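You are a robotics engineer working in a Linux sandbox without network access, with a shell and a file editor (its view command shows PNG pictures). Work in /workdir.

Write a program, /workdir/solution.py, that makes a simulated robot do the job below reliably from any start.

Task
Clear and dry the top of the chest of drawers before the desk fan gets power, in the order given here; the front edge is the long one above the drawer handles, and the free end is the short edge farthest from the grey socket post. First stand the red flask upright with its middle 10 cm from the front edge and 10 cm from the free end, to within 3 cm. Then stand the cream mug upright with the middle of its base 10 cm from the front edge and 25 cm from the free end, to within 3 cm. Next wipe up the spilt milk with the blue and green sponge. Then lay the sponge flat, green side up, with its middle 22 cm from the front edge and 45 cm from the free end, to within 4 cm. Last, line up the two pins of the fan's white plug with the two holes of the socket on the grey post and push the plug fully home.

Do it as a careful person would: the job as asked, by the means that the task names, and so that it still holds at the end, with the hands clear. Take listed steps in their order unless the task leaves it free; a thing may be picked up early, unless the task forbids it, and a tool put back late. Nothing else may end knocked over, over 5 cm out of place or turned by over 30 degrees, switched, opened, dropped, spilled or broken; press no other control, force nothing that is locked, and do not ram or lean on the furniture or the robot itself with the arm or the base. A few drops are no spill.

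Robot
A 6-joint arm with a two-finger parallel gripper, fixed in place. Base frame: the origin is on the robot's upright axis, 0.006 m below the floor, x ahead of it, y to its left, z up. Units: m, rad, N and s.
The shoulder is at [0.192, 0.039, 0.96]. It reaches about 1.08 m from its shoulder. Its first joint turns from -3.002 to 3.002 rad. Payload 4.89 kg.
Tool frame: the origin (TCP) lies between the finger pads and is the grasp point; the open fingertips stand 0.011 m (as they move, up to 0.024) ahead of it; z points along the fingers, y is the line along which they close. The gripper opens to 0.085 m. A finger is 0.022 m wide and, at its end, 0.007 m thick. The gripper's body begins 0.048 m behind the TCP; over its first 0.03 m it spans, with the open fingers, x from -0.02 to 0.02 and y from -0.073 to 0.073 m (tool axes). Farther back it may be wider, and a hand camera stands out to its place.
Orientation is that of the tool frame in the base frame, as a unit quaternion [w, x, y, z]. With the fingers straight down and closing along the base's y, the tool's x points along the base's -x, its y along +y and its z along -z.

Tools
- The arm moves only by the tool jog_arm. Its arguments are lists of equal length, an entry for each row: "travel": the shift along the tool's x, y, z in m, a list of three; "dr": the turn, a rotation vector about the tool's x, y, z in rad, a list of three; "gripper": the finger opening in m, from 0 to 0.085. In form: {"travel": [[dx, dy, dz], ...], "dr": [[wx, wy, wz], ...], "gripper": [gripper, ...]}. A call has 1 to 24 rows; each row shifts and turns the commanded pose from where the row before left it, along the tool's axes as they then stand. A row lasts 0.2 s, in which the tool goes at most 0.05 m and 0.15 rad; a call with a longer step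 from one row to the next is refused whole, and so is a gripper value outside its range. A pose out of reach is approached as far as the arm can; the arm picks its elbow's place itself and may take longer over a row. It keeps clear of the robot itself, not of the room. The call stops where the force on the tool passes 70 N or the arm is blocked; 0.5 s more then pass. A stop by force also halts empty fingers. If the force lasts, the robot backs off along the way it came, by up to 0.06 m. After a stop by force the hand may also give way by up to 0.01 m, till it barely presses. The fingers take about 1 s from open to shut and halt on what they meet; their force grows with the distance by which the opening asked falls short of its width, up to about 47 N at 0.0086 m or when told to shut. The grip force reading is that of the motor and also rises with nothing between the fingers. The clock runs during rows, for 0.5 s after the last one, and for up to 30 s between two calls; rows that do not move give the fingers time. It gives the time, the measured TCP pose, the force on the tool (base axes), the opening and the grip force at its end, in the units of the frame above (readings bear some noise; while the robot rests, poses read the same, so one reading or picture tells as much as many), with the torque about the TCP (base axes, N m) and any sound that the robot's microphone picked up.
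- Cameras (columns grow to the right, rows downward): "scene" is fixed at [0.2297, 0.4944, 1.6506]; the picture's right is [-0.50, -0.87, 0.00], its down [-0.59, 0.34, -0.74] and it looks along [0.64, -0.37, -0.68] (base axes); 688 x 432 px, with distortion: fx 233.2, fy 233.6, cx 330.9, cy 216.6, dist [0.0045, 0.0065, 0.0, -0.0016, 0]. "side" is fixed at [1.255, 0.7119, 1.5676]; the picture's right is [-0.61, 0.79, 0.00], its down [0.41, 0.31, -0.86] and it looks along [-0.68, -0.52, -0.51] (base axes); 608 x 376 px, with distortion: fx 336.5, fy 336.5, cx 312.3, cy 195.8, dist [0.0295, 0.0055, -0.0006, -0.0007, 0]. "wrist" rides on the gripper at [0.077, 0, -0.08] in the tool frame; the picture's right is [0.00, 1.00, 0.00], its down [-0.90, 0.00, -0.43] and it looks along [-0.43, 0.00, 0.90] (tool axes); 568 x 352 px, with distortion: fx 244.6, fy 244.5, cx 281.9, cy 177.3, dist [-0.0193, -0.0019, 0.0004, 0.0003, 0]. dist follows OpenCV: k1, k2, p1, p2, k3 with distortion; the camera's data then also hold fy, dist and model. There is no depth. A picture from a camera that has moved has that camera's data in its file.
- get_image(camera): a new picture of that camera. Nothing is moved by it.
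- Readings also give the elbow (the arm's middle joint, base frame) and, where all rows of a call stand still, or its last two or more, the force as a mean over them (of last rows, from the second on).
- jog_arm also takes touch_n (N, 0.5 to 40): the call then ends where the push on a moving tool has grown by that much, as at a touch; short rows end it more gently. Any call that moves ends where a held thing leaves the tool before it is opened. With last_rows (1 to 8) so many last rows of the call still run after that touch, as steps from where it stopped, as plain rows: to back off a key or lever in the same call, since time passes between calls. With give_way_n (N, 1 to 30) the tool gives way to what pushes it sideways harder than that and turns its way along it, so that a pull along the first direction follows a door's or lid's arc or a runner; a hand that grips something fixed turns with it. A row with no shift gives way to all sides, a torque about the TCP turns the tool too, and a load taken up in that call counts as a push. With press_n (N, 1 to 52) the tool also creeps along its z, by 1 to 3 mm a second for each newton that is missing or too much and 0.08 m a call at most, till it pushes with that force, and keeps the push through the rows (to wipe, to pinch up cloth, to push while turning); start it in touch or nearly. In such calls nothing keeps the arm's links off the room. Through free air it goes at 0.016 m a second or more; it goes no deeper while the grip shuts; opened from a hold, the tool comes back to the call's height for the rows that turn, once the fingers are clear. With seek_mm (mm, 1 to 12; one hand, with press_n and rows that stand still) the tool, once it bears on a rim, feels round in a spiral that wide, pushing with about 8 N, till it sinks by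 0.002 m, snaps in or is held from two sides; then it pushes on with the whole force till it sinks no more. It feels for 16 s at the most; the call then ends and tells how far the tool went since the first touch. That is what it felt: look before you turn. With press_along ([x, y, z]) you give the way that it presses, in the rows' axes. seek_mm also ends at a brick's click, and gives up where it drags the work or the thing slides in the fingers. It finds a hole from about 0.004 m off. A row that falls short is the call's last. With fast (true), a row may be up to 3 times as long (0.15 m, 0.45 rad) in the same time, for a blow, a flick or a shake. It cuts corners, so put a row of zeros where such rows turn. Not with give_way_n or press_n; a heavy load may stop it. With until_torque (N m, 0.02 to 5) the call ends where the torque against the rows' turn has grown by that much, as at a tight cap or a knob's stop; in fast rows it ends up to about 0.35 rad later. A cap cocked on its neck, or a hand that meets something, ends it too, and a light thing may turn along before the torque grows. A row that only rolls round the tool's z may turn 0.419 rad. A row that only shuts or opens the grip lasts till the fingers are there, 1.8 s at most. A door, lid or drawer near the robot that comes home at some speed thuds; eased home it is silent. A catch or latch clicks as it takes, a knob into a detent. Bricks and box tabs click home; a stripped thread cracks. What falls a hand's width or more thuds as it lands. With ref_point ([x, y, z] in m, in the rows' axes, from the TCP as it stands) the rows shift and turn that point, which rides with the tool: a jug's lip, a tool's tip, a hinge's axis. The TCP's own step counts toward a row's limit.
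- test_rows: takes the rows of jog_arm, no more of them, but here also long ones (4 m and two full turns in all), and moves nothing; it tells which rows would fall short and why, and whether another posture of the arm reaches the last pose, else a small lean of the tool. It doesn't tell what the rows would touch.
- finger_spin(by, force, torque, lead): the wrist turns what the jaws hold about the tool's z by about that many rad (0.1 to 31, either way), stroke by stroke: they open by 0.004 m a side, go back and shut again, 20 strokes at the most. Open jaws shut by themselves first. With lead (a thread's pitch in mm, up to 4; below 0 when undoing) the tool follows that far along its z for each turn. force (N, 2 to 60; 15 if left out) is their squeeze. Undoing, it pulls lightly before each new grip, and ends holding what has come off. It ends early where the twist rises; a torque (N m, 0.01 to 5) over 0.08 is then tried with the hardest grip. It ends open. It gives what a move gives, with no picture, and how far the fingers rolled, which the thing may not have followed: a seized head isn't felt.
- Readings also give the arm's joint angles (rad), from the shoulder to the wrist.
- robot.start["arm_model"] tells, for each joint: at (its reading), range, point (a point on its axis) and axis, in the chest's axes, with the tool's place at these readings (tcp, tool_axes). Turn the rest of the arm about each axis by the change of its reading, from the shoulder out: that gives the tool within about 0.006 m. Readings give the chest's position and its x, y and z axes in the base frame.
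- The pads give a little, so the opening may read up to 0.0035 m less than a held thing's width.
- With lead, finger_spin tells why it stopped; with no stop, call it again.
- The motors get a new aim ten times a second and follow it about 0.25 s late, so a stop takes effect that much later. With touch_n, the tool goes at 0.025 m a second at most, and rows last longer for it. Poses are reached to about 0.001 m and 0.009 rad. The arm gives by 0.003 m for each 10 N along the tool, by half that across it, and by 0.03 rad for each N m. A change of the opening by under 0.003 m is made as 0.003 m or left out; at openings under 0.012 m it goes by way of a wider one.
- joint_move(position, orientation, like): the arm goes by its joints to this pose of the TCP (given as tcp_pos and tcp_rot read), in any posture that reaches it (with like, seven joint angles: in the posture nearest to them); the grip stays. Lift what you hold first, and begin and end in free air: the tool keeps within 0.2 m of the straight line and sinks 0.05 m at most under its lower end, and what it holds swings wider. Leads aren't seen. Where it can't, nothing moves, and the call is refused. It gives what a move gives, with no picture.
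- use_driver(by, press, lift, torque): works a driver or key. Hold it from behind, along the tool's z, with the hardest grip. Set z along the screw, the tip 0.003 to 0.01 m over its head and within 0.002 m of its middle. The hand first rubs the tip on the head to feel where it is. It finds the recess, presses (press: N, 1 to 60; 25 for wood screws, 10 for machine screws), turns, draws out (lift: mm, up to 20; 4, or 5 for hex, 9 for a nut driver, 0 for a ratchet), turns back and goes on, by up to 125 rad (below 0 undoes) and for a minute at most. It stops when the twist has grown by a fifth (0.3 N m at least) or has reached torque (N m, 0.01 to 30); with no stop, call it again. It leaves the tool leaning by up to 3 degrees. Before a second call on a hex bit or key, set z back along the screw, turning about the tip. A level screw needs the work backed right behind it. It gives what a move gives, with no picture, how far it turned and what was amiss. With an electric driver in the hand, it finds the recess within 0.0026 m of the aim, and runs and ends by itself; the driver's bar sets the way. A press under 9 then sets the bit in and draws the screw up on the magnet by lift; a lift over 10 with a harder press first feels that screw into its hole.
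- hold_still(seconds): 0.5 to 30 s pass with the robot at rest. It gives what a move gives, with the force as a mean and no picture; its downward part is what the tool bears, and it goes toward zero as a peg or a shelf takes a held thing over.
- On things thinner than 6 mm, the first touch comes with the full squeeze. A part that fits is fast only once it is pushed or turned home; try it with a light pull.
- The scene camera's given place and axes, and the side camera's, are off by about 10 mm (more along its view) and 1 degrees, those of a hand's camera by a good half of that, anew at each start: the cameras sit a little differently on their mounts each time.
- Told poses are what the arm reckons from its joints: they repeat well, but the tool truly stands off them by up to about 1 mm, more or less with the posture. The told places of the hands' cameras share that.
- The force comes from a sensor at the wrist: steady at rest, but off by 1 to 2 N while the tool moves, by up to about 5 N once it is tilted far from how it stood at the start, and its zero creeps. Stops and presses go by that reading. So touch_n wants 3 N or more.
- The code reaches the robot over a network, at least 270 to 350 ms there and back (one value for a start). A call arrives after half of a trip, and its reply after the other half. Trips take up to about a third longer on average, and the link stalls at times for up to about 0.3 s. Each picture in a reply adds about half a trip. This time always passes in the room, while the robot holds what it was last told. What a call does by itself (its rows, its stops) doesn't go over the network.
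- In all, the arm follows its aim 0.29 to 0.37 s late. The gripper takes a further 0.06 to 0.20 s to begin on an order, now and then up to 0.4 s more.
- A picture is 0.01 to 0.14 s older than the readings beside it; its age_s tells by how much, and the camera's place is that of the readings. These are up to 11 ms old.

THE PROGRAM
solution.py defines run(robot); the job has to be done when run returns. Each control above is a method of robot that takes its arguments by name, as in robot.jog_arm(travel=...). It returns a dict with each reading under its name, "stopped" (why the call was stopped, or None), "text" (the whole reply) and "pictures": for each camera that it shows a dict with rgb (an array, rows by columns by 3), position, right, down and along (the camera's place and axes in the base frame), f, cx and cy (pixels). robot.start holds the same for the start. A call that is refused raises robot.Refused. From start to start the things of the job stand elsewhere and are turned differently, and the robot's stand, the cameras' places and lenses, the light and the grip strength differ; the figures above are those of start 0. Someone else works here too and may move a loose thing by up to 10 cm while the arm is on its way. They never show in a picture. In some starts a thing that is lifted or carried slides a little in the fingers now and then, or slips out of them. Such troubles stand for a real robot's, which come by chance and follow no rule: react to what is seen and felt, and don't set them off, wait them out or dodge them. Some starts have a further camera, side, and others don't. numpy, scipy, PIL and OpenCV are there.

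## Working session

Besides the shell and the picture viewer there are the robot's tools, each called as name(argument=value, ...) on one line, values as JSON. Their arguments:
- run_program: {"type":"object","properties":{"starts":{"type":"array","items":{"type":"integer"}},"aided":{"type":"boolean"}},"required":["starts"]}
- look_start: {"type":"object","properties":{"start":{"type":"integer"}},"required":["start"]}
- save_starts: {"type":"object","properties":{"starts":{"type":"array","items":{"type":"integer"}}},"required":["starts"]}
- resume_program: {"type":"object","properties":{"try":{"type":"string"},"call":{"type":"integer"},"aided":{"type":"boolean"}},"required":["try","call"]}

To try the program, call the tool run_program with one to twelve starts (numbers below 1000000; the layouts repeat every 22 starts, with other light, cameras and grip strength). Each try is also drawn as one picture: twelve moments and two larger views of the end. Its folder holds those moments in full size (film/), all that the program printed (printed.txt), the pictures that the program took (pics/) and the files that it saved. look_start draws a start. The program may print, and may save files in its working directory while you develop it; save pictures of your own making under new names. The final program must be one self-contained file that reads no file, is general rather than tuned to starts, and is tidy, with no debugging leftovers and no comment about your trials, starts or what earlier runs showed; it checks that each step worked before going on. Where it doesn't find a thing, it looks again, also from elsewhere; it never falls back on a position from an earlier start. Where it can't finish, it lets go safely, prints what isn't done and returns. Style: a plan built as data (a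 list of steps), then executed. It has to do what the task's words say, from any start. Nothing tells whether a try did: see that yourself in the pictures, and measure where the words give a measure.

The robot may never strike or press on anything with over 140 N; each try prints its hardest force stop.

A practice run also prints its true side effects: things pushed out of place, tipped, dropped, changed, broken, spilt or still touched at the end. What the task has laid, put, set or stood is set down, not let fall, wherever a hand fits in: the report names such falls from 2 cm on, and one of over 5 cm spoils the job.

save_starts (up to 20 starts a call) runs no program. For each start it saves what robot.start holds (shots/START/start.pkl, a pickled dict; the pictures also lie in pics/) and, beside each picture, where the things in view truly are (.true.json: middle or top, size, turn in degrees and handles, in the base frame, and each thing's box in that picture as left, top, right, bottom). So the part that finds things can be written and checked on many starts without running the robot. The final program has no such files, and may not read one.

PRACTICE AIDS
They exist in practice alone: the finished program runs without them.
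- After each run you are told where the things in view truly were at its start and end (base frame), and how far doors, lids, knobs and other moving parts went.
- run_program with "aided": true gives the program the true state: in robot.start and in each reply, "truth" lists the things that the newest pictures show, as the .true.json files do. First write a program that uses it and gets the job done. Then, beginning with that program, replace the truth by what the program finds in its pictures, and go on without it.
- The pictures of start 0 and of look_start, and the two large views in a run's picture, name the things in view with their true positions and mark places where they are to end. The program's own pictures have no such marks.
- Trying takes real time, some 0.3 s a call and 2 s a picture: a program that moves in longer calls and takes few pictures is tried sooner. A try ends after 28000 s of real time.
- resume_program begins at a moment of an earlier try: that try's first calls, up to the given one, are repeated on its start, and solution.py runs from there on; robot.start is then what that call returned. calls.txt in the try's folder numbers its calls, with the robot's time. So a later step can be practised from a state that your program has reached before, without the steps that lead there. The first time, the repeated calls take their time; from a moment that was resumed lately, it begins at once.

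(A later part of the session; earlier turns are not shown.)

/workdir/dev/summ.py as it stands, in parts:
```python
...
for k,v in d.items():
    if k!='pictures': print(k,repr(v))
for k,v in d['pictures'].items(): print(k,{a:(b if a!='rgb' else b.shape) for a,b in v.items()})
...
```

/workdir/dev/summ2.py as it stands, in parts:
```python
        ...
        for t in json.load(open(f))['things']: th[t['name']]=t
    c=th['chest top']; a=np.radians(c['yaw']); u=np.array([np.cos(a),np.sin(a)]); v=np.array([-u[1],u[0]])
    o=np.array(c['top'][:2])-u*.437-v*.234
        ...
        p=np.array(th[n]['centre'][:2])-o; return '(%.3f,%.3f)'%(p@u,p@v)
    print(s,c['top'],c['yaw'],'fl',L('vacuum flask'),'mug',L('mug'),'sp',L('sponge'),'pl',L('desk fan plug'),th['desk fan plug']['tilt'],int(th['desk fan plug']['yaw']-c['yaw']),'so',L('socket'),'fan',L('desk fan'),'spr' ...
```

View /workdir/pics/m1.png

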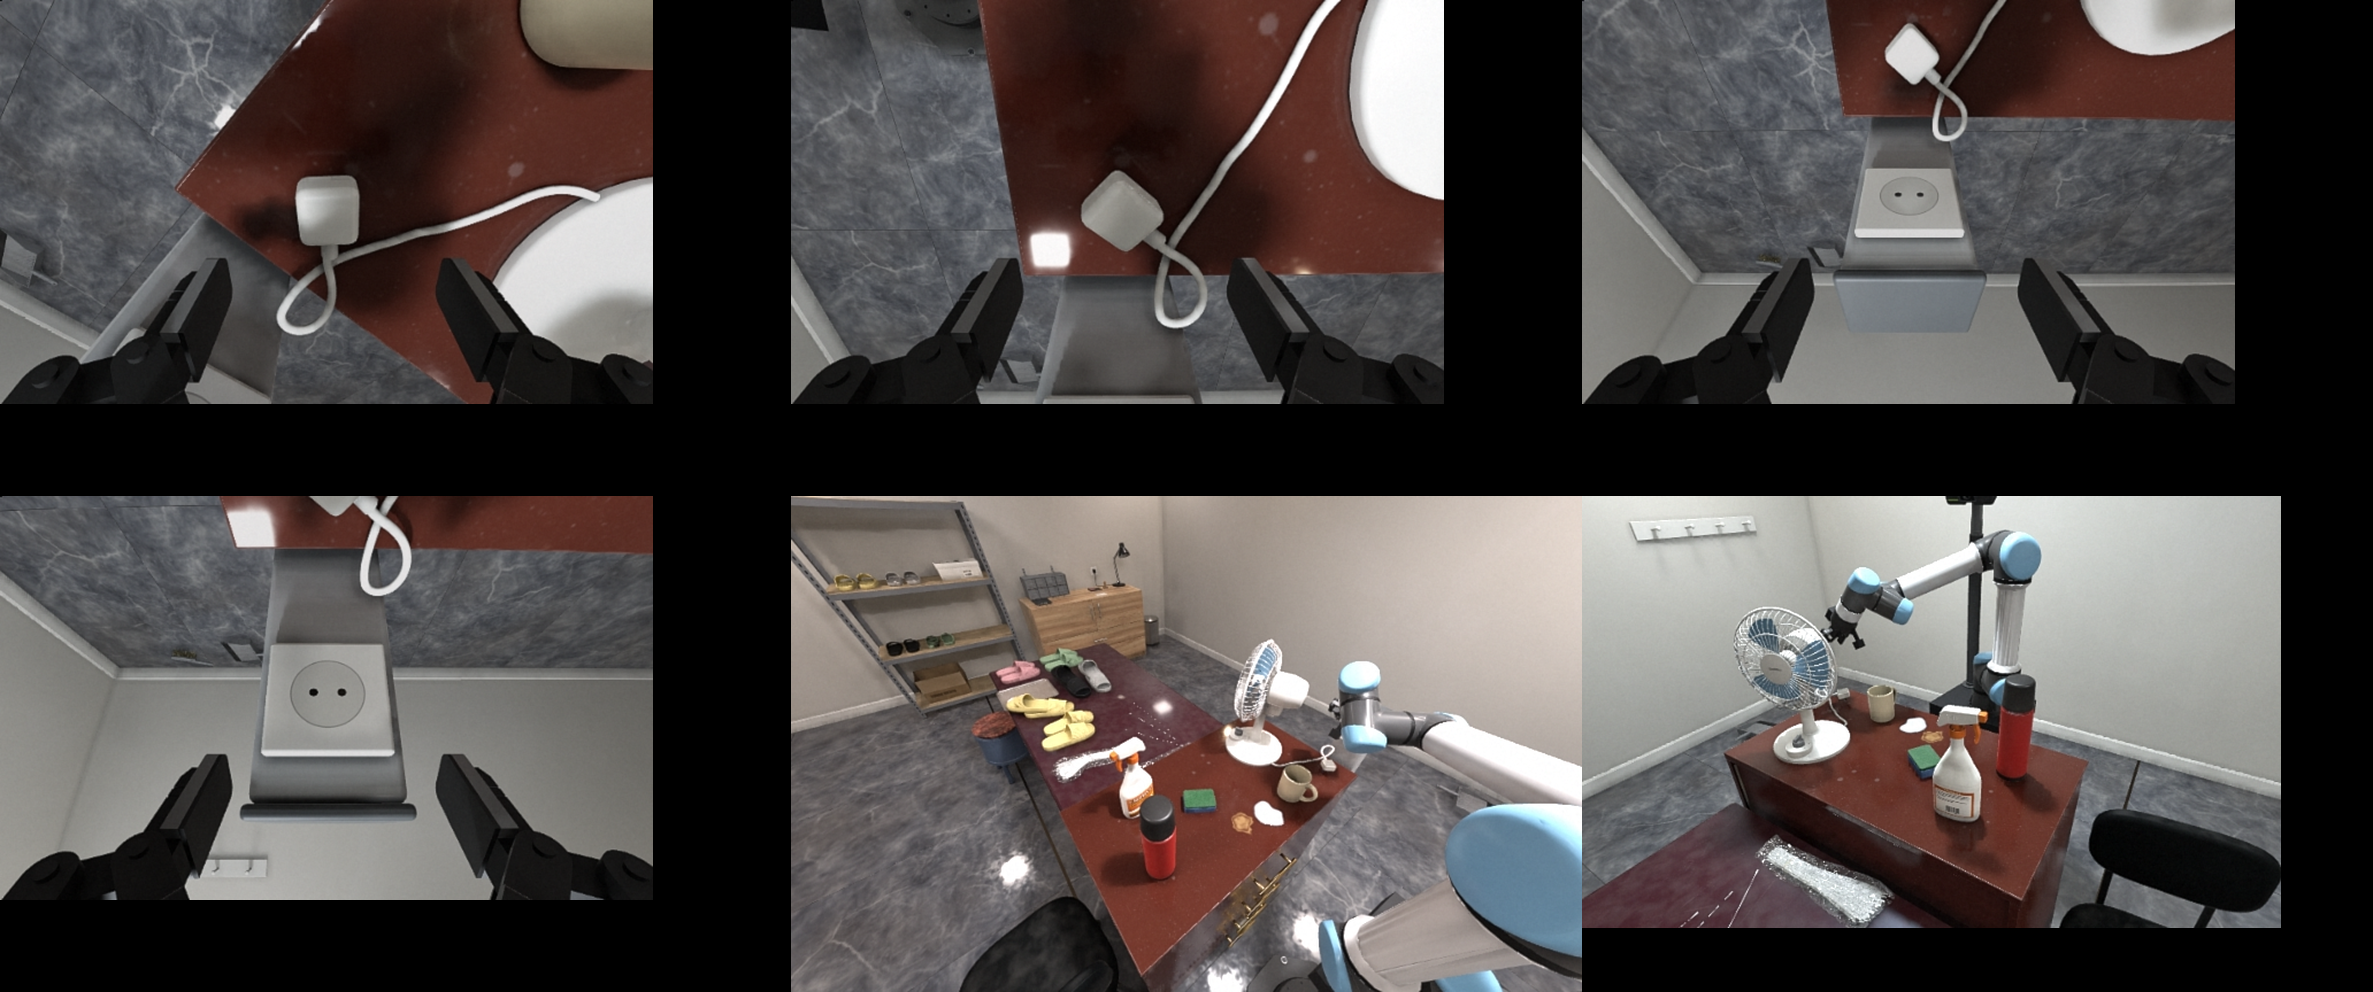

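View /workdir/pics/m2.png

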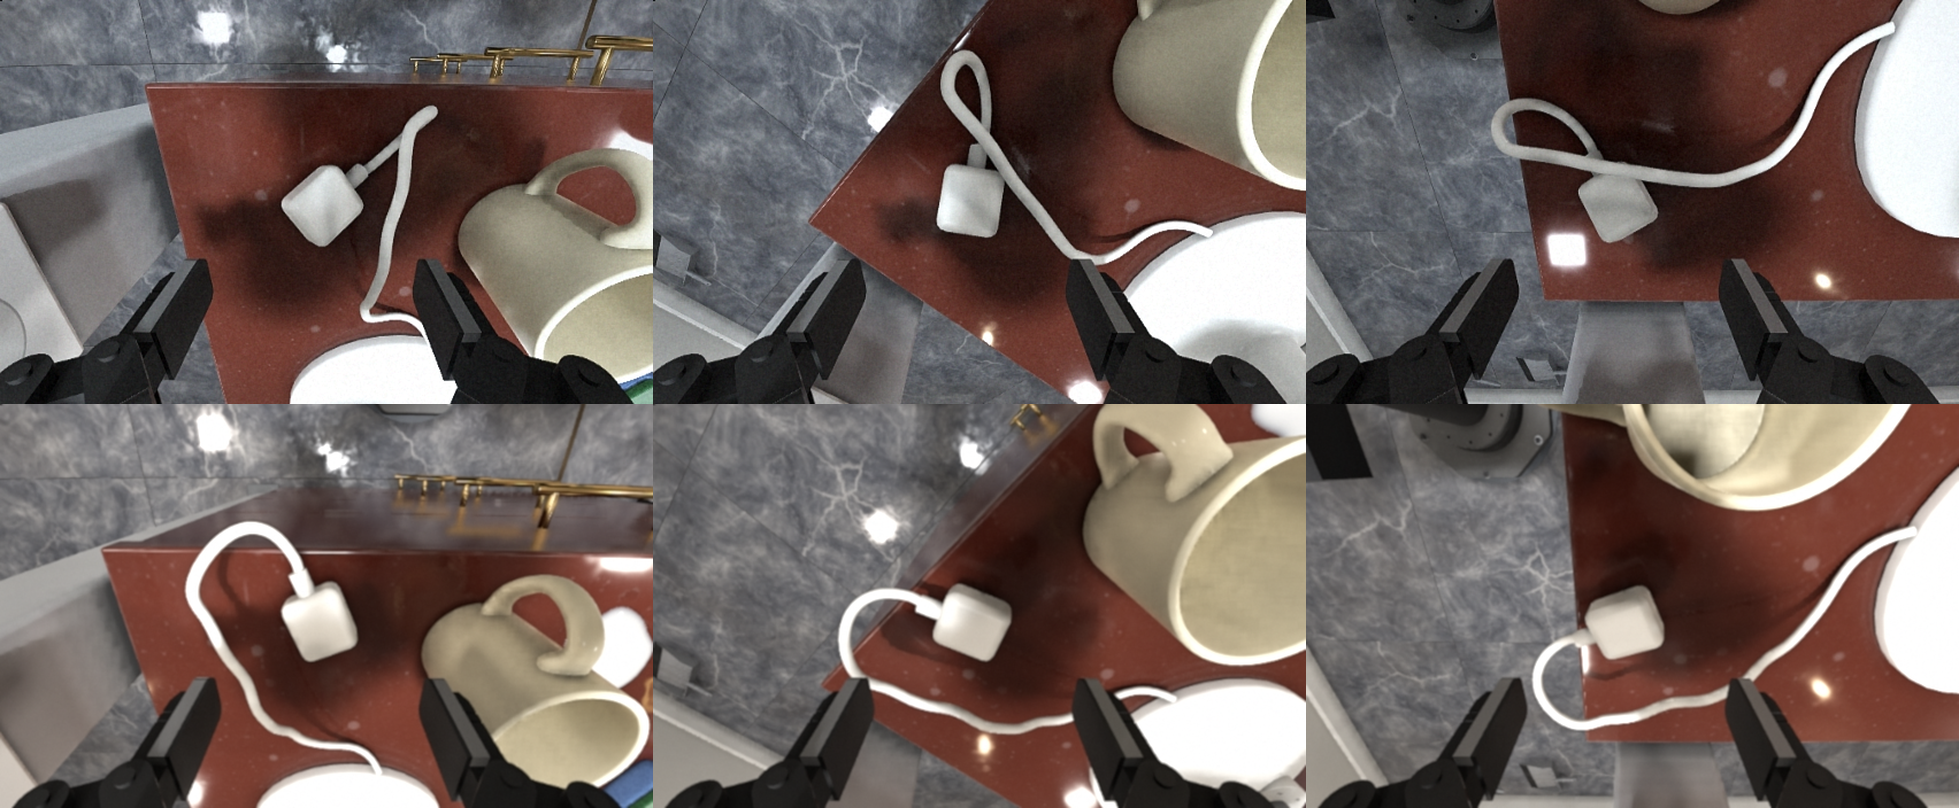

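```bash
cd /workdir; cat > dev/xlib.py <<'E'
import numpy as np, pickle, os
from scipy.spatial.transform import Rotation as Rot
np.set_printoptions(precision=4,suppress=True,linewidth=160)
Z=np.array([0,0,1.])
def pose(r):
    w,x,y,z=r['tcp_rot']; return np.array(r['tcp_pos']),Rot.from_quat([x,y,z,w]).as_matrix()
LOG=open('log.txt','w')
def log(*a): print(*a,file=LOG,flush=True)
class Arm:
    def __init__(s,robot):
        s.r=robot; s.last=robot.start; s.p,s.R=pose(robot.start); s.g=0.085; s.th={}; s.note(robot.start); s.shots=[]
    def note(s,r):
        for t in r.get('truth',[]): s.th[t['name']]=t
    def rep(s,tag):
        r=s.last; pm,Rm=pose(r)
        extra=[l for l in r['text'].split('\n') if l.split(':')[0] not in ('time','tcp_pos','tcp_rot','wrist_force','moment','grip_width','finger_force','joint angles','elbow','chest position','chest axes',"joints allow a turn about the tool's z of")]
        log(tag,r['time'],pm,'err',(pm-s.p)*1000,'F',r['wrist_force'],'M',r['moment'],'g',r['grip_width'],r['finger_force'],'q',np.round(r['joint angles'],2).tolist(),r['stopped'],extra)
    def path(s,pts,g=None,step=.045,turn=.14,tag='go',**kw):
        if g is not None: s.g=g
        T=[];W=[]
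        for p,R in pts:
            R=s.R if R is None else R
            rv=Rot.from_matrix(s.R.T@R).as_rotvec(); d=np.array(p)-s.p
            n=int(max(1,np.ceil(np.linalg.norm(d)/step),np.ceil(np.linalg.norm(rv)/turn)))
            Rc=s.R.copy()
            for i in range(n):
                T.append((Rc.T@d/n).tolist()); W.append((rv/n).tolist()); Rc=Rc@Rot.from_rotvec(rv/n).as_matrix()
            s.p=np.array(p,float); s.R=R
        for i in range(0,len(T),24):
            t=T[i:i+24]
            s.last=s.r.jog_arm(travel=t,dr=W[i:i+24],gripper=[s.g]*len(t),**kw)
            s.note(s.last); s.rep(tag)
            if s.last['stopped']: break
        if kw or s.last['stopped']: s.p,s.R=pose(s.last)
        return s.last
    def go(s,p,R=None,**kw): return s.path([(p,R)],**kw)
    def grip(s,g): return s.go(s.p,g=g,tag='grip')
    def shot(s,cam='wrist',tag=''):
        r=s.r.get_image(camera=cam); s.note(r)
        s.shots.append(dict(cam=cam,tag=tag,pic=r['pictures'][cam],pose=pose(s.last),width=s.last['grip_width'],truth=r.get('truth')))
        pickle.dump(s.shots,open('shots.pkl','wb'))
        return r
    def look(s,t,R,dist,tag=''):
        c=t-R@np.array([-.43,0,.9])*dist
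        s.go(c-R@np.array([.077,0,-.08]),R)
        return s.shot(tag=tag)
def down(yaw,tilt=0):
    return Rot.from_euler('z',yaw).as_matrix()@np.diag([-1.,1,-1])@Rot.from_euler('y',tilt).as_matrix()
def chest(A):
    c=A.th['chest top']; a=np.radians(c['yaw']); u=np.array([np.cos(a),np.sin(a),0]); v=np.array([-u[1],u[0],0])
    o=np.array(c['top'])-u*.437-v*.234
    return o,u,v,a+np.pi/2
E
cat > solution.py <<'E'
import sys; sys.path.insert(0,'/workdir/dev')
from xlib import *
def run(robot):
    A=Arm(robot); o,u,v,a=chest(A)
    P=lambda x,y,z:o+x*u+y*v+z*Z
    A.go([A.p[0],A.p[1],1.36])
    f=np.array(A.th['vacuum flask']['centre']); f[2]=o[2]
    A.go(f+Z*.36,down(a)); A.shot(tag='flask')
    A.go(f+Z*.30); A.shot(tag='flask')
    A.go(f+Z*.228,touch_n=6); A.shot(tag='flask')
    A.grip(0); A.last=robot.hold_still(seconds=1); A.rep('hold')
    A.go(f+Z*.26,step=.01); A.last=robot.hold_still(seconds=1); A.rep('hold'); A.shot(); A.shot('side')
    log(A.th['vacuum flask'],A.th.get('flask cup'))
    if A.th['vacuum flask']['foot_top_z'][0]>o[2]+.01:
        A.go(P(.1,.1,.26),step=.03)
    A.go(A.p-Z*.05,touch_n=5)
    A.grip(.085); A.go(A.p+Z*.13)
    m=A.th['mug']; y=np.radians(m['yaw']); c=np.array(m['centre']); log(m)
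    c[2]=o[2]; c=c-np.array([np.cos(y),np.sin(y),0])*.019
    A.go(c+Z*.35); A.go(c+Z*.16); A.shot(tag='mug')
    A.go(c+Z*.11)
    A.go(c+Z*.07,touch_n=6); A.shot(tag='mug')
    A.grip(0); A.last=robot.hold_still(seconds=1); A.rep('hold')
    A.go(c+Z*.12,step=.01); A.last=robot.hold_still(seconds=1); A.rep('hold'); A.shot()
    A.go(P(.25,.1,.12),step=.03)
    A.go(A.p-Z*.07,touch_n=5); A.shot('side')
    A.grip(.085); A.go(A.p+Z*.2); A.shot()
    s=A.th['sponge']; c=np.array(s['centre']); c[2]=o[2]; k=np.array(s['corners'])[:,:2]
    e=max(k[1]-k[0],k[2]-k[1],key=np.linalg.norm); y=np.arctan2(e[1],e[0]); y=(y-a+np.pi/2)%np.pi-np.pi/2+a
    A.go(P(.5,.1,.2)); A.shot(tag='milk')
    A.go(P(.5,.1,.1)); A.shot(tag='milk')
    A.go(c+Z*.12,down(y)); A.shot(tag='sponge')
    A.go(c+Z*.028,touch_n=6); A.grip(.05);A.grip(.045); A.shot()
    A.go(c+Z*.1); A.shot(); log(A.th['sponge'])
    A.go(P(.52,.16,.1),down(a)); A.shot()
    A.go(A.p-Z*.05); A.go(A.p-Z*.04,touch_n=4); A.shot()
    A.go(A.p-v*.12,step=.01,press_n=6); A.shot(); A.shot('side')
    A.go(A.p+Z*.1+v*.08); A.shot(); log(A.th['sponge'])
E
```

```text
(no output)
```

run_program(starts=[0], aided=true)

```text
start 0: the program ran to its end; ended at 88 s after 56 calls; force stops 0; side effects: mug tipped; sponge is still touched; mug was dropped, not set down; picture: runs/004_start0/film.png
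truly, at the start (base frame, m): vacuum flask middle [0.52, 0.353, 1.053], turned 173.0 degrees; chest top top [0.633, 0.077, 0.926], turned -84.0 degrees; mug middle [0.494, -0.122, 0.974], turned -174.0 degrees; sponge middle [0.628, 0.156, 0.943]; desk fan plug middle [0.512, -0.303, 0.948], turned 53.0 degrees; socket middle [0.521, -0.4, 1.056], turned -174.0 degrees
truly, at the end (base frame, m): vacuum flask middle [0.464, 0.399, 1.053], turned 173.0 degrees; chest top top [0.633, 0.077, 0.926], turned -84.0 degrees; mug middle [0.238, -0.439, 0.037], turned -23.0 degrees; sponge middle [0.528, -0.017, 1.035]; desk fan plug middle [0.512, -0.303, 0.948], turned 53.0 degrees; socket middle [0.521, -0.4, 1.056], turned -174.0 degrees; desk fan middle [0.734, -0.178, 1.126], turned 116.0 degrees; top chest drawer middle [0.559, 0.069, 0.789], slid to -0.0 (shut 0.0, open 0.381); desk fan cord middle [0.576, -0.292, 0.944]; desk fan speed dial middle [0.797, -0.147, 0.974], turned to 0.0 degrees (shut 0.0, open 120.0); desk fan vanes middle [0.772, -0.16, 1.191], turned to -0.0 degrees (shut 0.0, open 180.0); spray bottle middle [0.716, 0.324, 1.061], turned -74.0 degrees; spray bottle trigger middle [0.706, 0.36, 1.152], turned to -0.0 degrees (shut 0.0, open 20.0); flask cup middle [0.464, 0.399, 1.158], turned 173.0 degrees
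truly, parts that move: spray bottle trigger turns from 0 (shut) to 20 (open) degrees: -0 at the start, -0 to -0 on the way, -0 at the end; desk fan vanes turns from 0 (shut) to 180 (open) degrees: -0 at the start, -0 to -0 on the way, -0 at the end; desk fan speed dial turns from 0 (shut) to 120 (open) degrees: 0 at the start, 0 to 0 on the way, 0 at the end; top chest drawer slides from 0 (shut) to 381 (open) mm: -0 at the start, -0 to -0 on the way, -0 at the end; second chest drawer slides from 0 (shut) to 381 (open) mm: 0 at the start, 0 to 0 on the way, 0 at the end
```

```bash
cd /workdir; sed -e 's/ q \[[^]]*\]//' -e 's/err \[[^]]*\]//' runs/004_start0/log.txt | cut -c1-330
```

```text
go 1.3 [ 0.2794 -0.2694  1.36  ]  F [0.4, -0.2, 0.0] M [0.01, 0.06, 0.0] g 0.0853 0.1 None []
go 5.3 [0.5192 0.3532 1.2866]  F [-0.1, -0.6, 0.4] M [0.09, -0.02, 0.0] g 0.0853 0.0 None []
go 7.2 [0.5203 0.3534 1.2275]  F [0.4, -0.2, 0.3] M [0.04, 0.05, 0.01] g 0.0853 0.1 None []
go 11.6 [0.5201 0.3528 1.1555]  F [0.7, 0.3, 0.0] M [-0.04, 0.1, 0.0] g 0.0853 0.1 None []
grip 13.9 [0.5199 0.3525 1.1555]  F [0.8, -1.2, 2.4] M [0.02, 0.1, 0.01] g 0.0741 46.7 None ['mean force: [0.67, -0.89, 1.48]']
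hold 15.7 [0.5199 0.3525 1.1555]  F [0.5, -1.1, 2.9] M [0.01, 0.07, 0.01] g 0.0741 46.3 None ['mean force: [0.67, -1.24, 2.73]']
go 17.6 [0.5203 0.3535 1.1847]  F [0.4, -0.6, -8.6] M [0.08, 0.07, -0.01] g 0.0736 45.7 None []
hold 19.4 [0.5204 0.3537 1.1851]  F [0.3, -0.5, -8.9] M [0.08, 0.05, -0.02] g 0.0736 45.4 None ['mean force: [0.28, -0.42, -8.82]']
{'name': 'vacuum flask', 'centre': [0.52, 0.354, 1.082], 'size': [0.076, 0.076, 0.253], 'yaw': 173.0, 'tilt': 0, 'foot_top_z': [0.956, 1.209]} {'name': 'flask cup', 'centre': [0.52, 0.355, 1.188], 'size': [0.074, 0.072, 0.066], 'yaw': 173.0, 'tilt': 0, 'foot_top_z': [1.154, 1.221]}
go 22.0 [0.464  0.3988 1.1851]  F [0.0, -0.1, -8.0] M [0.04, 0.0, 0.0] g 0.0736 44.7 None []
go 24.5 [0.4644 0.3988 1.1558]  F [0.5, 0.0, -4.3] M [-0.02, 0.06, 0.02] g 0.0736 44.7 stopped in row 2: the force on the tool changed by as much as was asked; the commanded pose now lies on the row's line, as far along as the tool got ["stopped in row 2: the force on the tool changed by as much as was asked; the commanded pose 
grip 26.1 [0.4644 0.3988 1.1558]  F [0.5, 0.6, -0.2] M [-0.08, 0.07, 0.0] g 0.0848 0.0 None ['mean force: [0.46, 0.34, -1.16]']
go 27.8 [0.4643 0.3996 1.2851]  F [0.2, -0.2, -0.2] M [0.01, 0.02, -0.02] g 0.0848 0.0 None []
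{'name': 'mug', 'centre': [0.494, -0.122, 0.974], 'size': [0.116, 0.078, 0.095], 'yaw': -174.0, 'tilt': 0, 'foot_top_z': [0.926, 1.021], 'handles': [[0.44, -0.127, 0.982]]}
go 31.2 [ 0.5121 -0.12    1.2784]  F [0.4, -0.2, -0.5] M [0.02, 0.05, -0.02] g 0.0848 0.0 None []
go 33.2 [ 0.5122 -0.1203  1.088 ]  F [0.5, -0.1, 0.1] M [0.02, 0.06, 0.0] g 0.0848 0.0 None []
go 35.1 [ 0.5122 -0.1206  1.0383]  F [-0.3, -0.1, 0.1] M [0.01, -0.04, 0.0] g 0.0848 0.0 None []
go 37.7 [ 0.512  -0.1207  0.9985]  F [1.0, 0.1, 0.2] M [-0.03, 0.13, 0.0] g 0.0848 0.1 None []
grip 40.7 [ 0.5119 -0.1205  0.9987]  F [1.1, -0.4, 0.1] M [0.0, 0.09, 0.01] g 0.0771 45.5 None ['mean force: [0.4, 0.23, 0.26]']
hold 42.5 [ 0.5119 -0.1205  0.9987]  F [-0.6, 0.7, 1.0] M [0.01, -0.01, 0.0] g 0.0771 45.6 None ['mean force: [0.34, 0.12, 0.31]']
go 44.7 [ 0.5127 -0.1198  1.0464]  F [0.3, 0.1, -2.9] M [-0.02, 0.01, -0.02] g 0.0771 45.7 None []
hold 46.5 [ 0.5127 -0.1198  1.0462]  F [0.1, -0.2, -3.1] M [0.02, -0.02, -0.03] g 0.0771 45.8 None ['mean force: [0.15, 0.02, -3.21]']
go 49.3 [0.4986 0.0416 1.0456]  F [0.3, -0.3, -0.4] M [0.03, 0.04, -0.01] g 0.0136 1.0 stopped in row 6: the held thing left the tool; the commanded pose is now the measured one ['stopped in row 6: the held thing left the tool; the commanded pose is now the measured one']
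go 50.9 [0.4982 0.042  1.039 ]  F [0.3, -0.1, 1.0] M [-0.02, -0.03, 0.0] g 0.0 33.2 stopped in row 1: the force on the tool changed by as much as was asked; the commanded pose now lies on the row's line, as far along as the tool got ["stopped in row 1: the force on the tool changed by as much as was asked; the commanded pose now
grip 53.8 [0.4986 0.0422 1.039 ]  F [-0.1, 0.0, 0.0] M [-0.02, -0.01, 0.0] g 0.0853 0.1 None ['mean force: [-0.13, 0.25, 0.33]']
go 55.8 [0.4983 0.0414 1.2389]  F [0.5, 0.3, -0.1] M [-0.05, 0.07, -0.02] g 0.0853 0.0 None []
go 58.0 [ 0.5067 -0.0002  1.1259]  F [0.3, -0.3, 0.0] M [0.05, 0.03, -0.01] g 0.0853 0.1 None []
go 60.0 [0.5067 0.     1.0259]  F [0.1, -0.3, 0.0] M [0.03, -0.01, 0.01] g 0.0853 0.0 None []
go 63.2 [0.6279 0.1558 1.0455]  F [0.3, 0.2, -0.4] M [-0.02, 0.02, -0.01] g 0.0853 0.1 None []
go 68.4 [0.6285 0.1559 0.9538]  F [0.4, 0.0, 0.0] M [-0.02, 0.04, 0.01] g 0.0853 0.0 None []
grip 70.2 [0.6286 0.1559 0.9551]  F [0.8, -0.1, 3.1] M [-0.02, 0.12, 0.0] g 0.0517 5.9 None ['mean force: [0.44, 0.05, 1.91]']
grip 72.0 [0.6287 0.1559 0.9558]  F [0.6, 0.0, 4.1] M [-0.03, 0.1, 0.02] g 0.0463 7.6 None ['mean force: [0.5, 0.04, 3.49]']
go 73.9 [0.6272 0.1556 1.0262]  F [0.4, -0.4, -0.1] M [0.03, 0.05, -0.01] g 0.0461 5.9 None []
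{'name': 'sponge', 'centre': [0.627, 0.156, 1.009], 'corners': [[0.635, 0.103, 0.997], [0.674, 0.18, 0.997], [0.619, 0.208, 0.997], [0.58, 0.131, 0.997]], 'top_z': 1.026}
go 77.0 [ 0.5684 -0.0131  1.0263]  F [0.8, 0.3, 0.1] M [0.01, 0.06, 0.0] g 0.0461 6.3 None []
go 79.0 [ 0.5683 -0.0135  0.9758]  F [1.3, -0.1, 0.0] M [0.05, 0.14, 0.01] g 0.0461 5.4 None []
go 81.1 [ 0.5685 -0.0135  0.9579]  F [0.0, 0.3, 1.4] M [-0.02, 0.0, 0.0] g 0.0461 6.7 stopped in row 1: the force on the tool changed by as much as was asked; the commanded pose now lies on the row's line, as far along as the tool got ["stopped in row 1: the force on the tool changed by as much as was asked; the commanded pose n
go 85.0 [ 0.4494 -0.0261  0.954 ]  F [2.9, 0.1, 5.1] M [0.04, -0.04, -0.01] g 0.0461 7.5 None []
go 87.6 [ 0.5293 -0.0177  1.0516]  F [0.1, 0.1, -0.9] M [-0.01, 0.01, 0.0] g 0.0461 6.4 None []
{'name': 'sponge', 'centre': [0.528, -0.017, 1.035], 'corners': [[0.488, -0.053, 1.022], [0.575, -0.044, 1.022], [0.568, 0.018, 1.022], [0.482, 0.009, 1.022]], 'top_z': 1.052}
```

View /workdir/runs/004_start0/film.png

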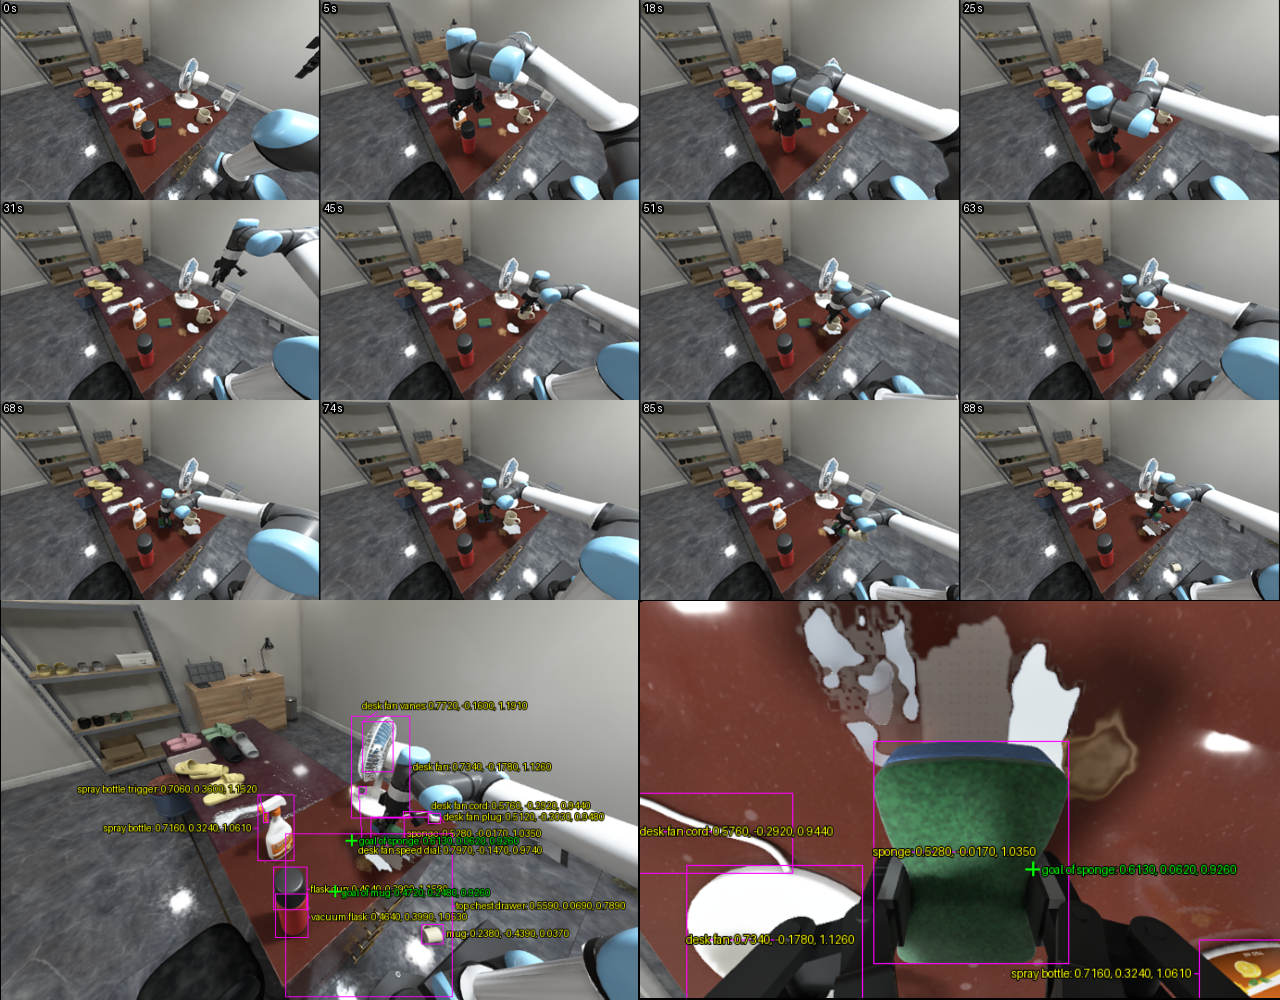

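```bash
cd /workdir; cat > solution.py <<'E'
import sys; sys.path.insert(0,'/workdir/dev')
from xlib import *
def run(robot):
    A=Arm(robot); o,u,v,a=chest(A)
    P=lambda x,y,z:o+x*u+y*v+z*Z
    pl=np.array(A.th['desk fan plug']['centre'])
    A.go([A.p[0],A.p[1],1.36])
    A.look(pl,down(a),.3)
    A.look(pl,down(a-.9,-.5),.17,'plug')
    A.look(pl,down(a-.9,-.9),.16,'plug')
    A.look(pl,down(a-.3,-.8),.16,'plug')
    A.look(pl,down(a),.3)
    A.go([.4,-.1,1.42])
    c=robot.start['pictures']['scene']; t=c['position']+c['along']*.33
    t[2]-=.05
    A.go(t,down(-.52)); A.shot('scene'); A.grip(.05); A.shot('scene'); A.shot(); A.grip(0); A.shot('scene'); A.shot()
    A.go(t,down(-.52+1.57)); A.shot('scene')
E
sed -i "s/'joint angles'\],2).tolist(),r\['stopped'\],extra/'joint angles'],2).tolist(),extra/" dev/xlib.py
```

```text
(no output)
```

run_program(starts=[0], aided=true)

```text
start 0: the program ran to its end; ended at 31 s after 22 calls; force stops 0; side effects: sponge was laid on the spill, not wiped over it; picture: runs/005_start0/film.png
truly, at the start (base frame, m): vacuum flask middle [0.52, 0.353, 1.053], turned 173.0 degrees; chest top top [0.633, 0.077, 0.926], turned -84.0 degrees; mug middle [0.494, -0.122, 0.974], turned -174.0 degrees; sponge middle [0.628, 0.156, 0.943]; desk fan plug middle [0.512, -0.303, 0.948], turned 53.0 degrees; socket middle [0.521, -0.4, 1.056], turned -174.0 degrees
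truly, at the end (base frame, m): vacuum flask middle [0.52, 0.353, 1.053], turned 173.0 degrees; chest top top [0.633, 0.077, 0.926], turned -84.0 degrees; mug middle [0.494, -0.122, 0.974], turned -174.0 degrees; sponge middle [0.628, 0.156, 0.943]; desk fan plug middle [0.512, -0.303, 0.948], turned 53.0 degrees; socket middle [0.521, -0.4, 1.056], turned -174.0 degrees; flask cup middle [0.52, 0.353, 1.158], turned 173.0 degrees; spray bottle trigger middle [0.706, 0.36, 1.152], turned to -0.0 degrees (shut 0.0, open 20.0)
truly, parts that move: desk fan vanes turns from 0 (shut) to 180 (open) degrees: -0 at the start, -0 to -0 on the way, -0 at the end; desk fan speed dial turns from 0 (shut) to 120 (open) degrees: 0 at the start, 0 to 0 on the way, 0 at the end; top chest drawer slides from 0 (shut) to 381 (open) mm: -0 at the start, -0 to -0 on the way, -0 at the end; spray bottle trigger turns from 0 (shut) to 20 (open) degrees: -0 at the start, -0 to -0 on the way, -0 at the end
```

```bash
cd /workdir; cat > dev/geo.py <<'E'
import pickle,numpy as np,cv2
S=pickle.load(open('runs/005_start0/shots.pkl','rb'))
def proj(c,P):
    R=np.array([c['right'],c['down'],c['along']]); q=(P-c['position'])@R.T
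    K=np.array([[c['f'],0,c['cx']],[0,c['fy'],c['cy']],[0,0,1]])
    return cv2.projectPoints(q.reshape(-1,3),np.zeros(3),np.zeros(3),K,np.array(c['dist']))[0].reshape(P.shape[:-1]+(2,))
tiles=[]
for s,ax in zip([x for x in S if x['cam']=='scene'],[1,1,1,0]):
    p,R=s['pose']; a,z=np.meshgrid(np.arange(-.12,.12,.0005),np.arange(-.32,.05,.0005))
    P=p+a[...,None]*R[:,ax]+z[...,None]*R[:,2]
    m=proj(s['pic'],P).astype(np.float32)
    im=cv2.remap(s['pic']['rgb'],m,None,cv2.INTER_CUBIC); im=(255*(im/255)**.6).astype(np.uint8)
    ov=im.copy(); ov[::40]=(255,255,0); ov[:,::40]=(255,255,0); ov[640]=(255,0,0); ov[:,240]=(255,0,0)
    tiles.append((.7*im+.3*ov).astype(np.uint8))
top=np.hstack(tiles)
t2=[cv2.resize(s['pic']['rgb'][177-60:177+60,282-80:282+80],None,fx=4,fy=4,interpolation=cv2.INTER_CUBIC) for s in S if s['tag']=='plug']
cv2.imwrite('pics/m1.png',np.vstack([top,np.hstack(t2)])[...,::-1])
E
python3 dev/geo.py
```

```text
(no output)
```

View /workdir/pics/m1.png

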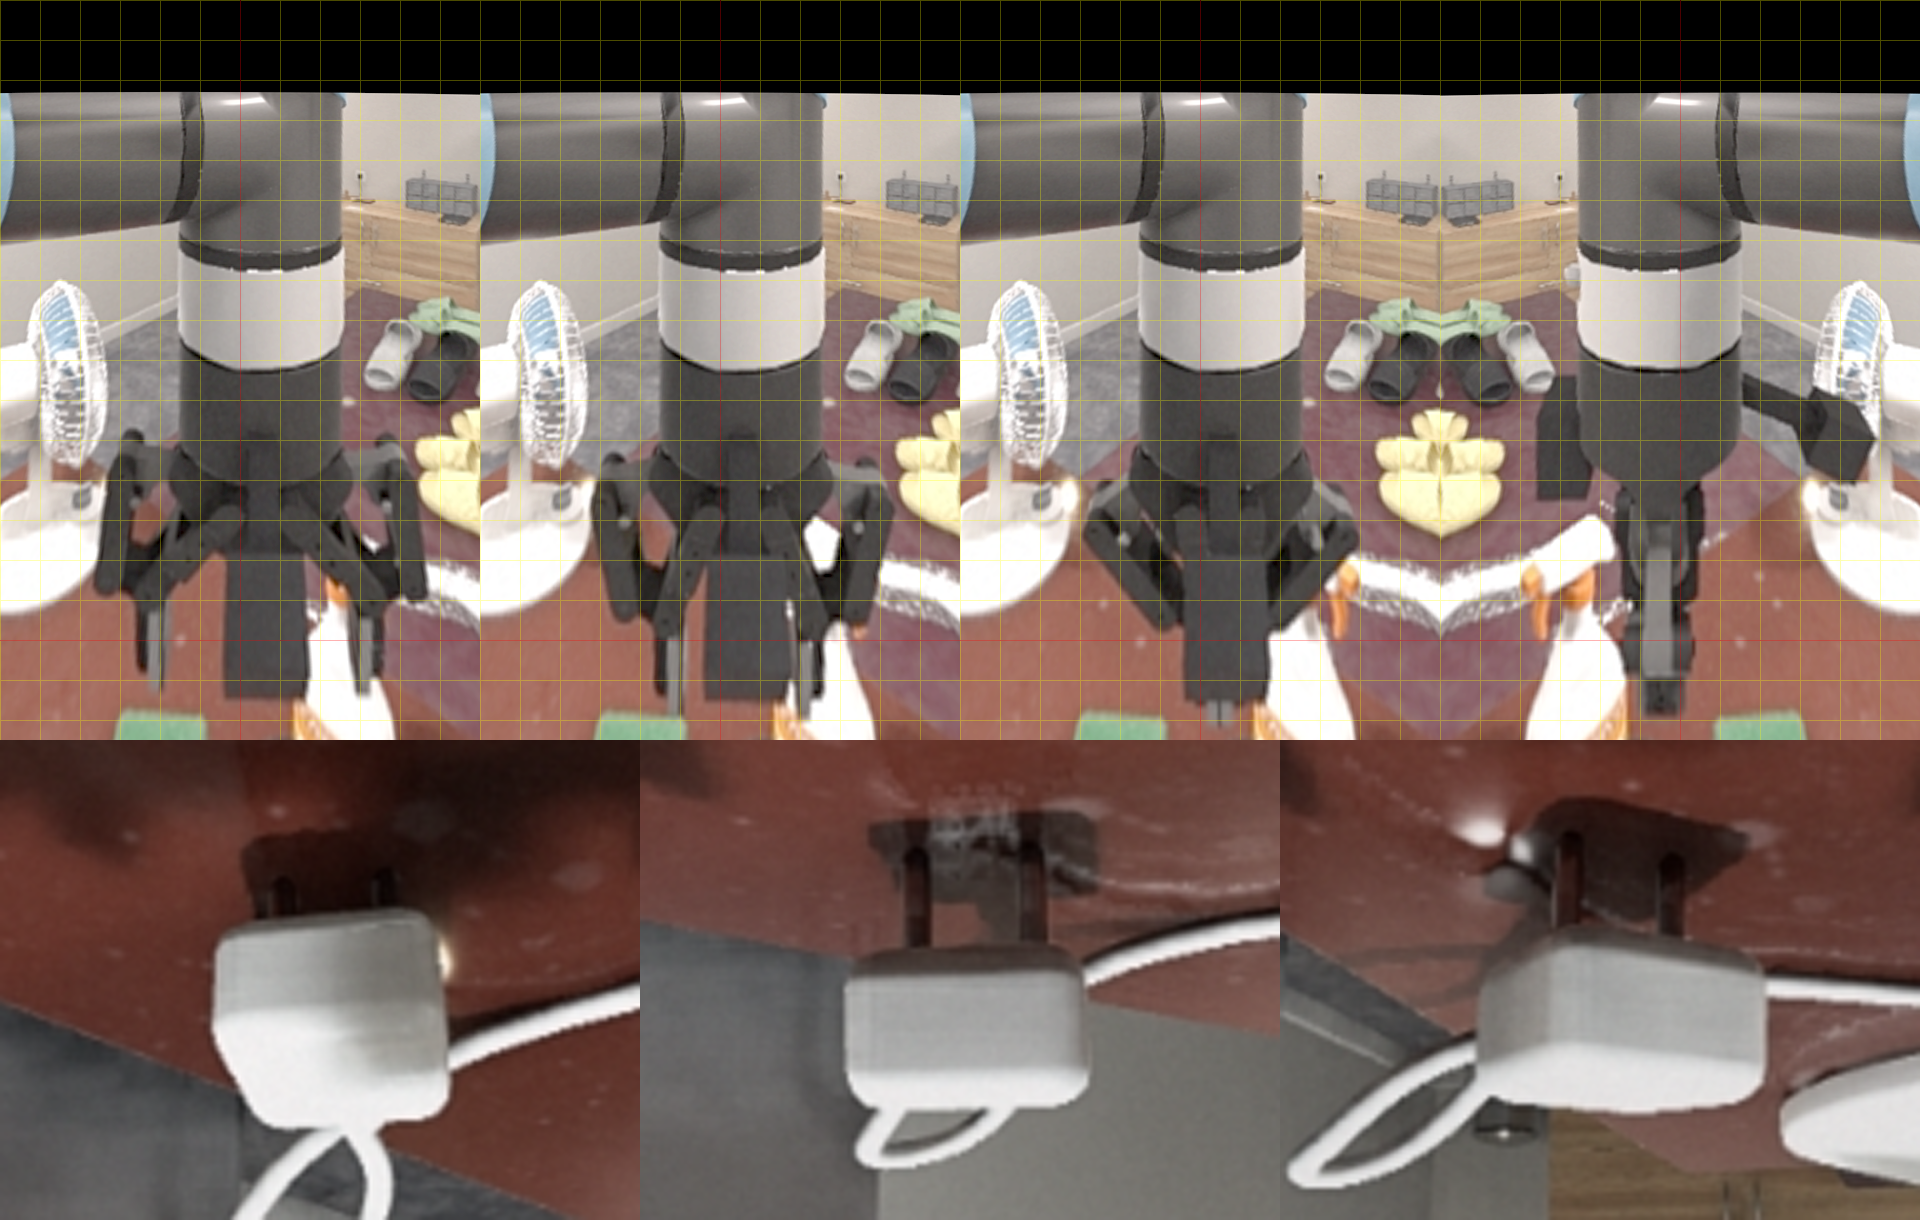

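```bash
cd /workdir; cat > solution.py <<'E'
import sys; sys.path.insert(0,'/workdir/dev')
from xlib import *
def run(robot):
    A=Arm(robot); o,u,v,a=chest(A)
    P=lambda x,y,z:o+x*u+y*v+z*Z
    t=A.th['desk fan plug']; pl=np.array(t['centre']); Rp=Rot.from_euler('z',t['yaw'],degrees=True).as_matrix()
    body=pl+Rp[:,2]*.0095
    th=np.radians(22)
    tz=np.array([0,-np.sin(th),-np.cos(th)]); tx=np.array([0,np.cos(th),-np.sin(th)])
    G=np.array([tx,np.cross(tz,tx),tz]).T
    off=-tz*.015
    A.go([A.p[0],A.p[1],1.3])
    R=Rp@G; p=body+Rp@off
    A.go(p-R[:,2]*.15,R,g=.06); A.shot(tag='plug')
    A.go(p-R[:,2]*.05); A.shot(tag='plug')
    A.go(p,touch_n=5); A.shot(tag='plug'); A.grip(0); A.shot(tag='held'); log(A.th['desk fan plug'])
    A.go(p+Z*.04,step=.02)
    so=np.array(A.th['socket']['centre'])-u*.011
    Rs=np.array([np.cross(Z,-u),Z,-u]).T
    R=Rs@G; home=so-u*.012+Rs@off
    A.go(home-u*.06,R,step=.02,turn=.1); A.shot(tag='held'); log(A.th['desk fan plug'],so)
    A.go(home-u*.026); A.shot(tag='held'); log(A.th['desk fan plug'],so)
    A.go(home,touch_n=4,step=.003); A.shot(tag='held'); log(A.th['desk fan plug'],so)
    A.path([(A.p,None)]*5,press_n=30,seek_mm=5,press_along=(A.R.T@u).tolist()); A.shot(tag='held'); log(A.th['desk fan plug'],so,home)
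    A.path([(A.p,None)]*10,press_n=50,press_along=(A.R.T@u).tolist()); A.shot(tag='held'); log(A.th['desk fan plug'],so)
    A.shot('scene'); A.grip(.06); A.go(A.p-A.R[:,2]*.08); A.shot(tag='in'); log(A.th['desk fan plug'],so)
E
```

```text
(no output)
```

run_program(starts=[12], aided=true)

```text
start 12: the program ran to its end; ended at 52 s after 24 calls; force stops 0; side effects: fan plug was dropped, not set down; fan plug was not pressed home; sponge was laid on the spill, not wiped over it; picture: runs/006_start12/film.png
truly, at the start (base frame, m): vacuum flask middle [0.576, 0.046, 1.039], turned -82.0 degrees; chest top top [0.639, -0.081, 0.912], turned -91.0 degrees; mug middle [0.612, -0.08, 0.96], turned 179.0 degrees; sponge middle [0.759, -0.009, 0.929]; desk fan plug middle [0.438, -0.312, 0.934], turned -157.0 degrees; socket middle [0.468, -0.54, 1.042], turned 179.0 degrees; flask cup middle [0.577, 0.046, 1.144], turned -82.0 degrees; desk fan cord middle [0.47, -0.324, 0.941]; desk fan vanes middle [0.746, -0.333, 1.177], turned to -0.0 degrees (shut 0.0, open 180.0); desk fan middle [0.707, -0.347, 1.112], turned 109.0 degrees
truly, at the end (base frame, m): vacuum flask middle [0.576, 0.046, 1.039], turned -82.0 degrees; chest top top [0.639, -0.081, 0.912], turned -91.0 degrees; mug middle [0.612, -0.08, 0.96], turned 179.0 degrees; sponge middle [0.759, -0.009, 0.929]; desk fan plug middle [0.447, -0.495, 0.932], turned 140.0 degrees; socket middle [0.468, -0.54, 1.042], turned 179.0 degrees; desk fan cord middle [0.502, -0.468, 0.926]; desk fan middle [0.704, -0.38, 1.112], turned 133.0 degrees; desk fan vanes middle [0.735, -0.351, 1.177], turned to 2.1 degrees (shut 0.0, open 180.0); desk fan speed dial middle [0.755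, -0.331, 0.96], turned to 0.0 degrees (shut 0.0, open 120.0)
truly, parts that move: desk fan vanes turns from 0 (shut) to 180 (open) degrees: -0 at the start, -0 to 2.1 on the way, 2.1 at the end; desk fan speed dial turns from 0 (shut) to 120 (open) degrees: 0 at the start, 0 to 0 on the way, 0 at the end; top chest drawer slides from 0 (shut) to 381 (open) mm: -0 at the start, -0 to -0 on the way, -0 at the end
```

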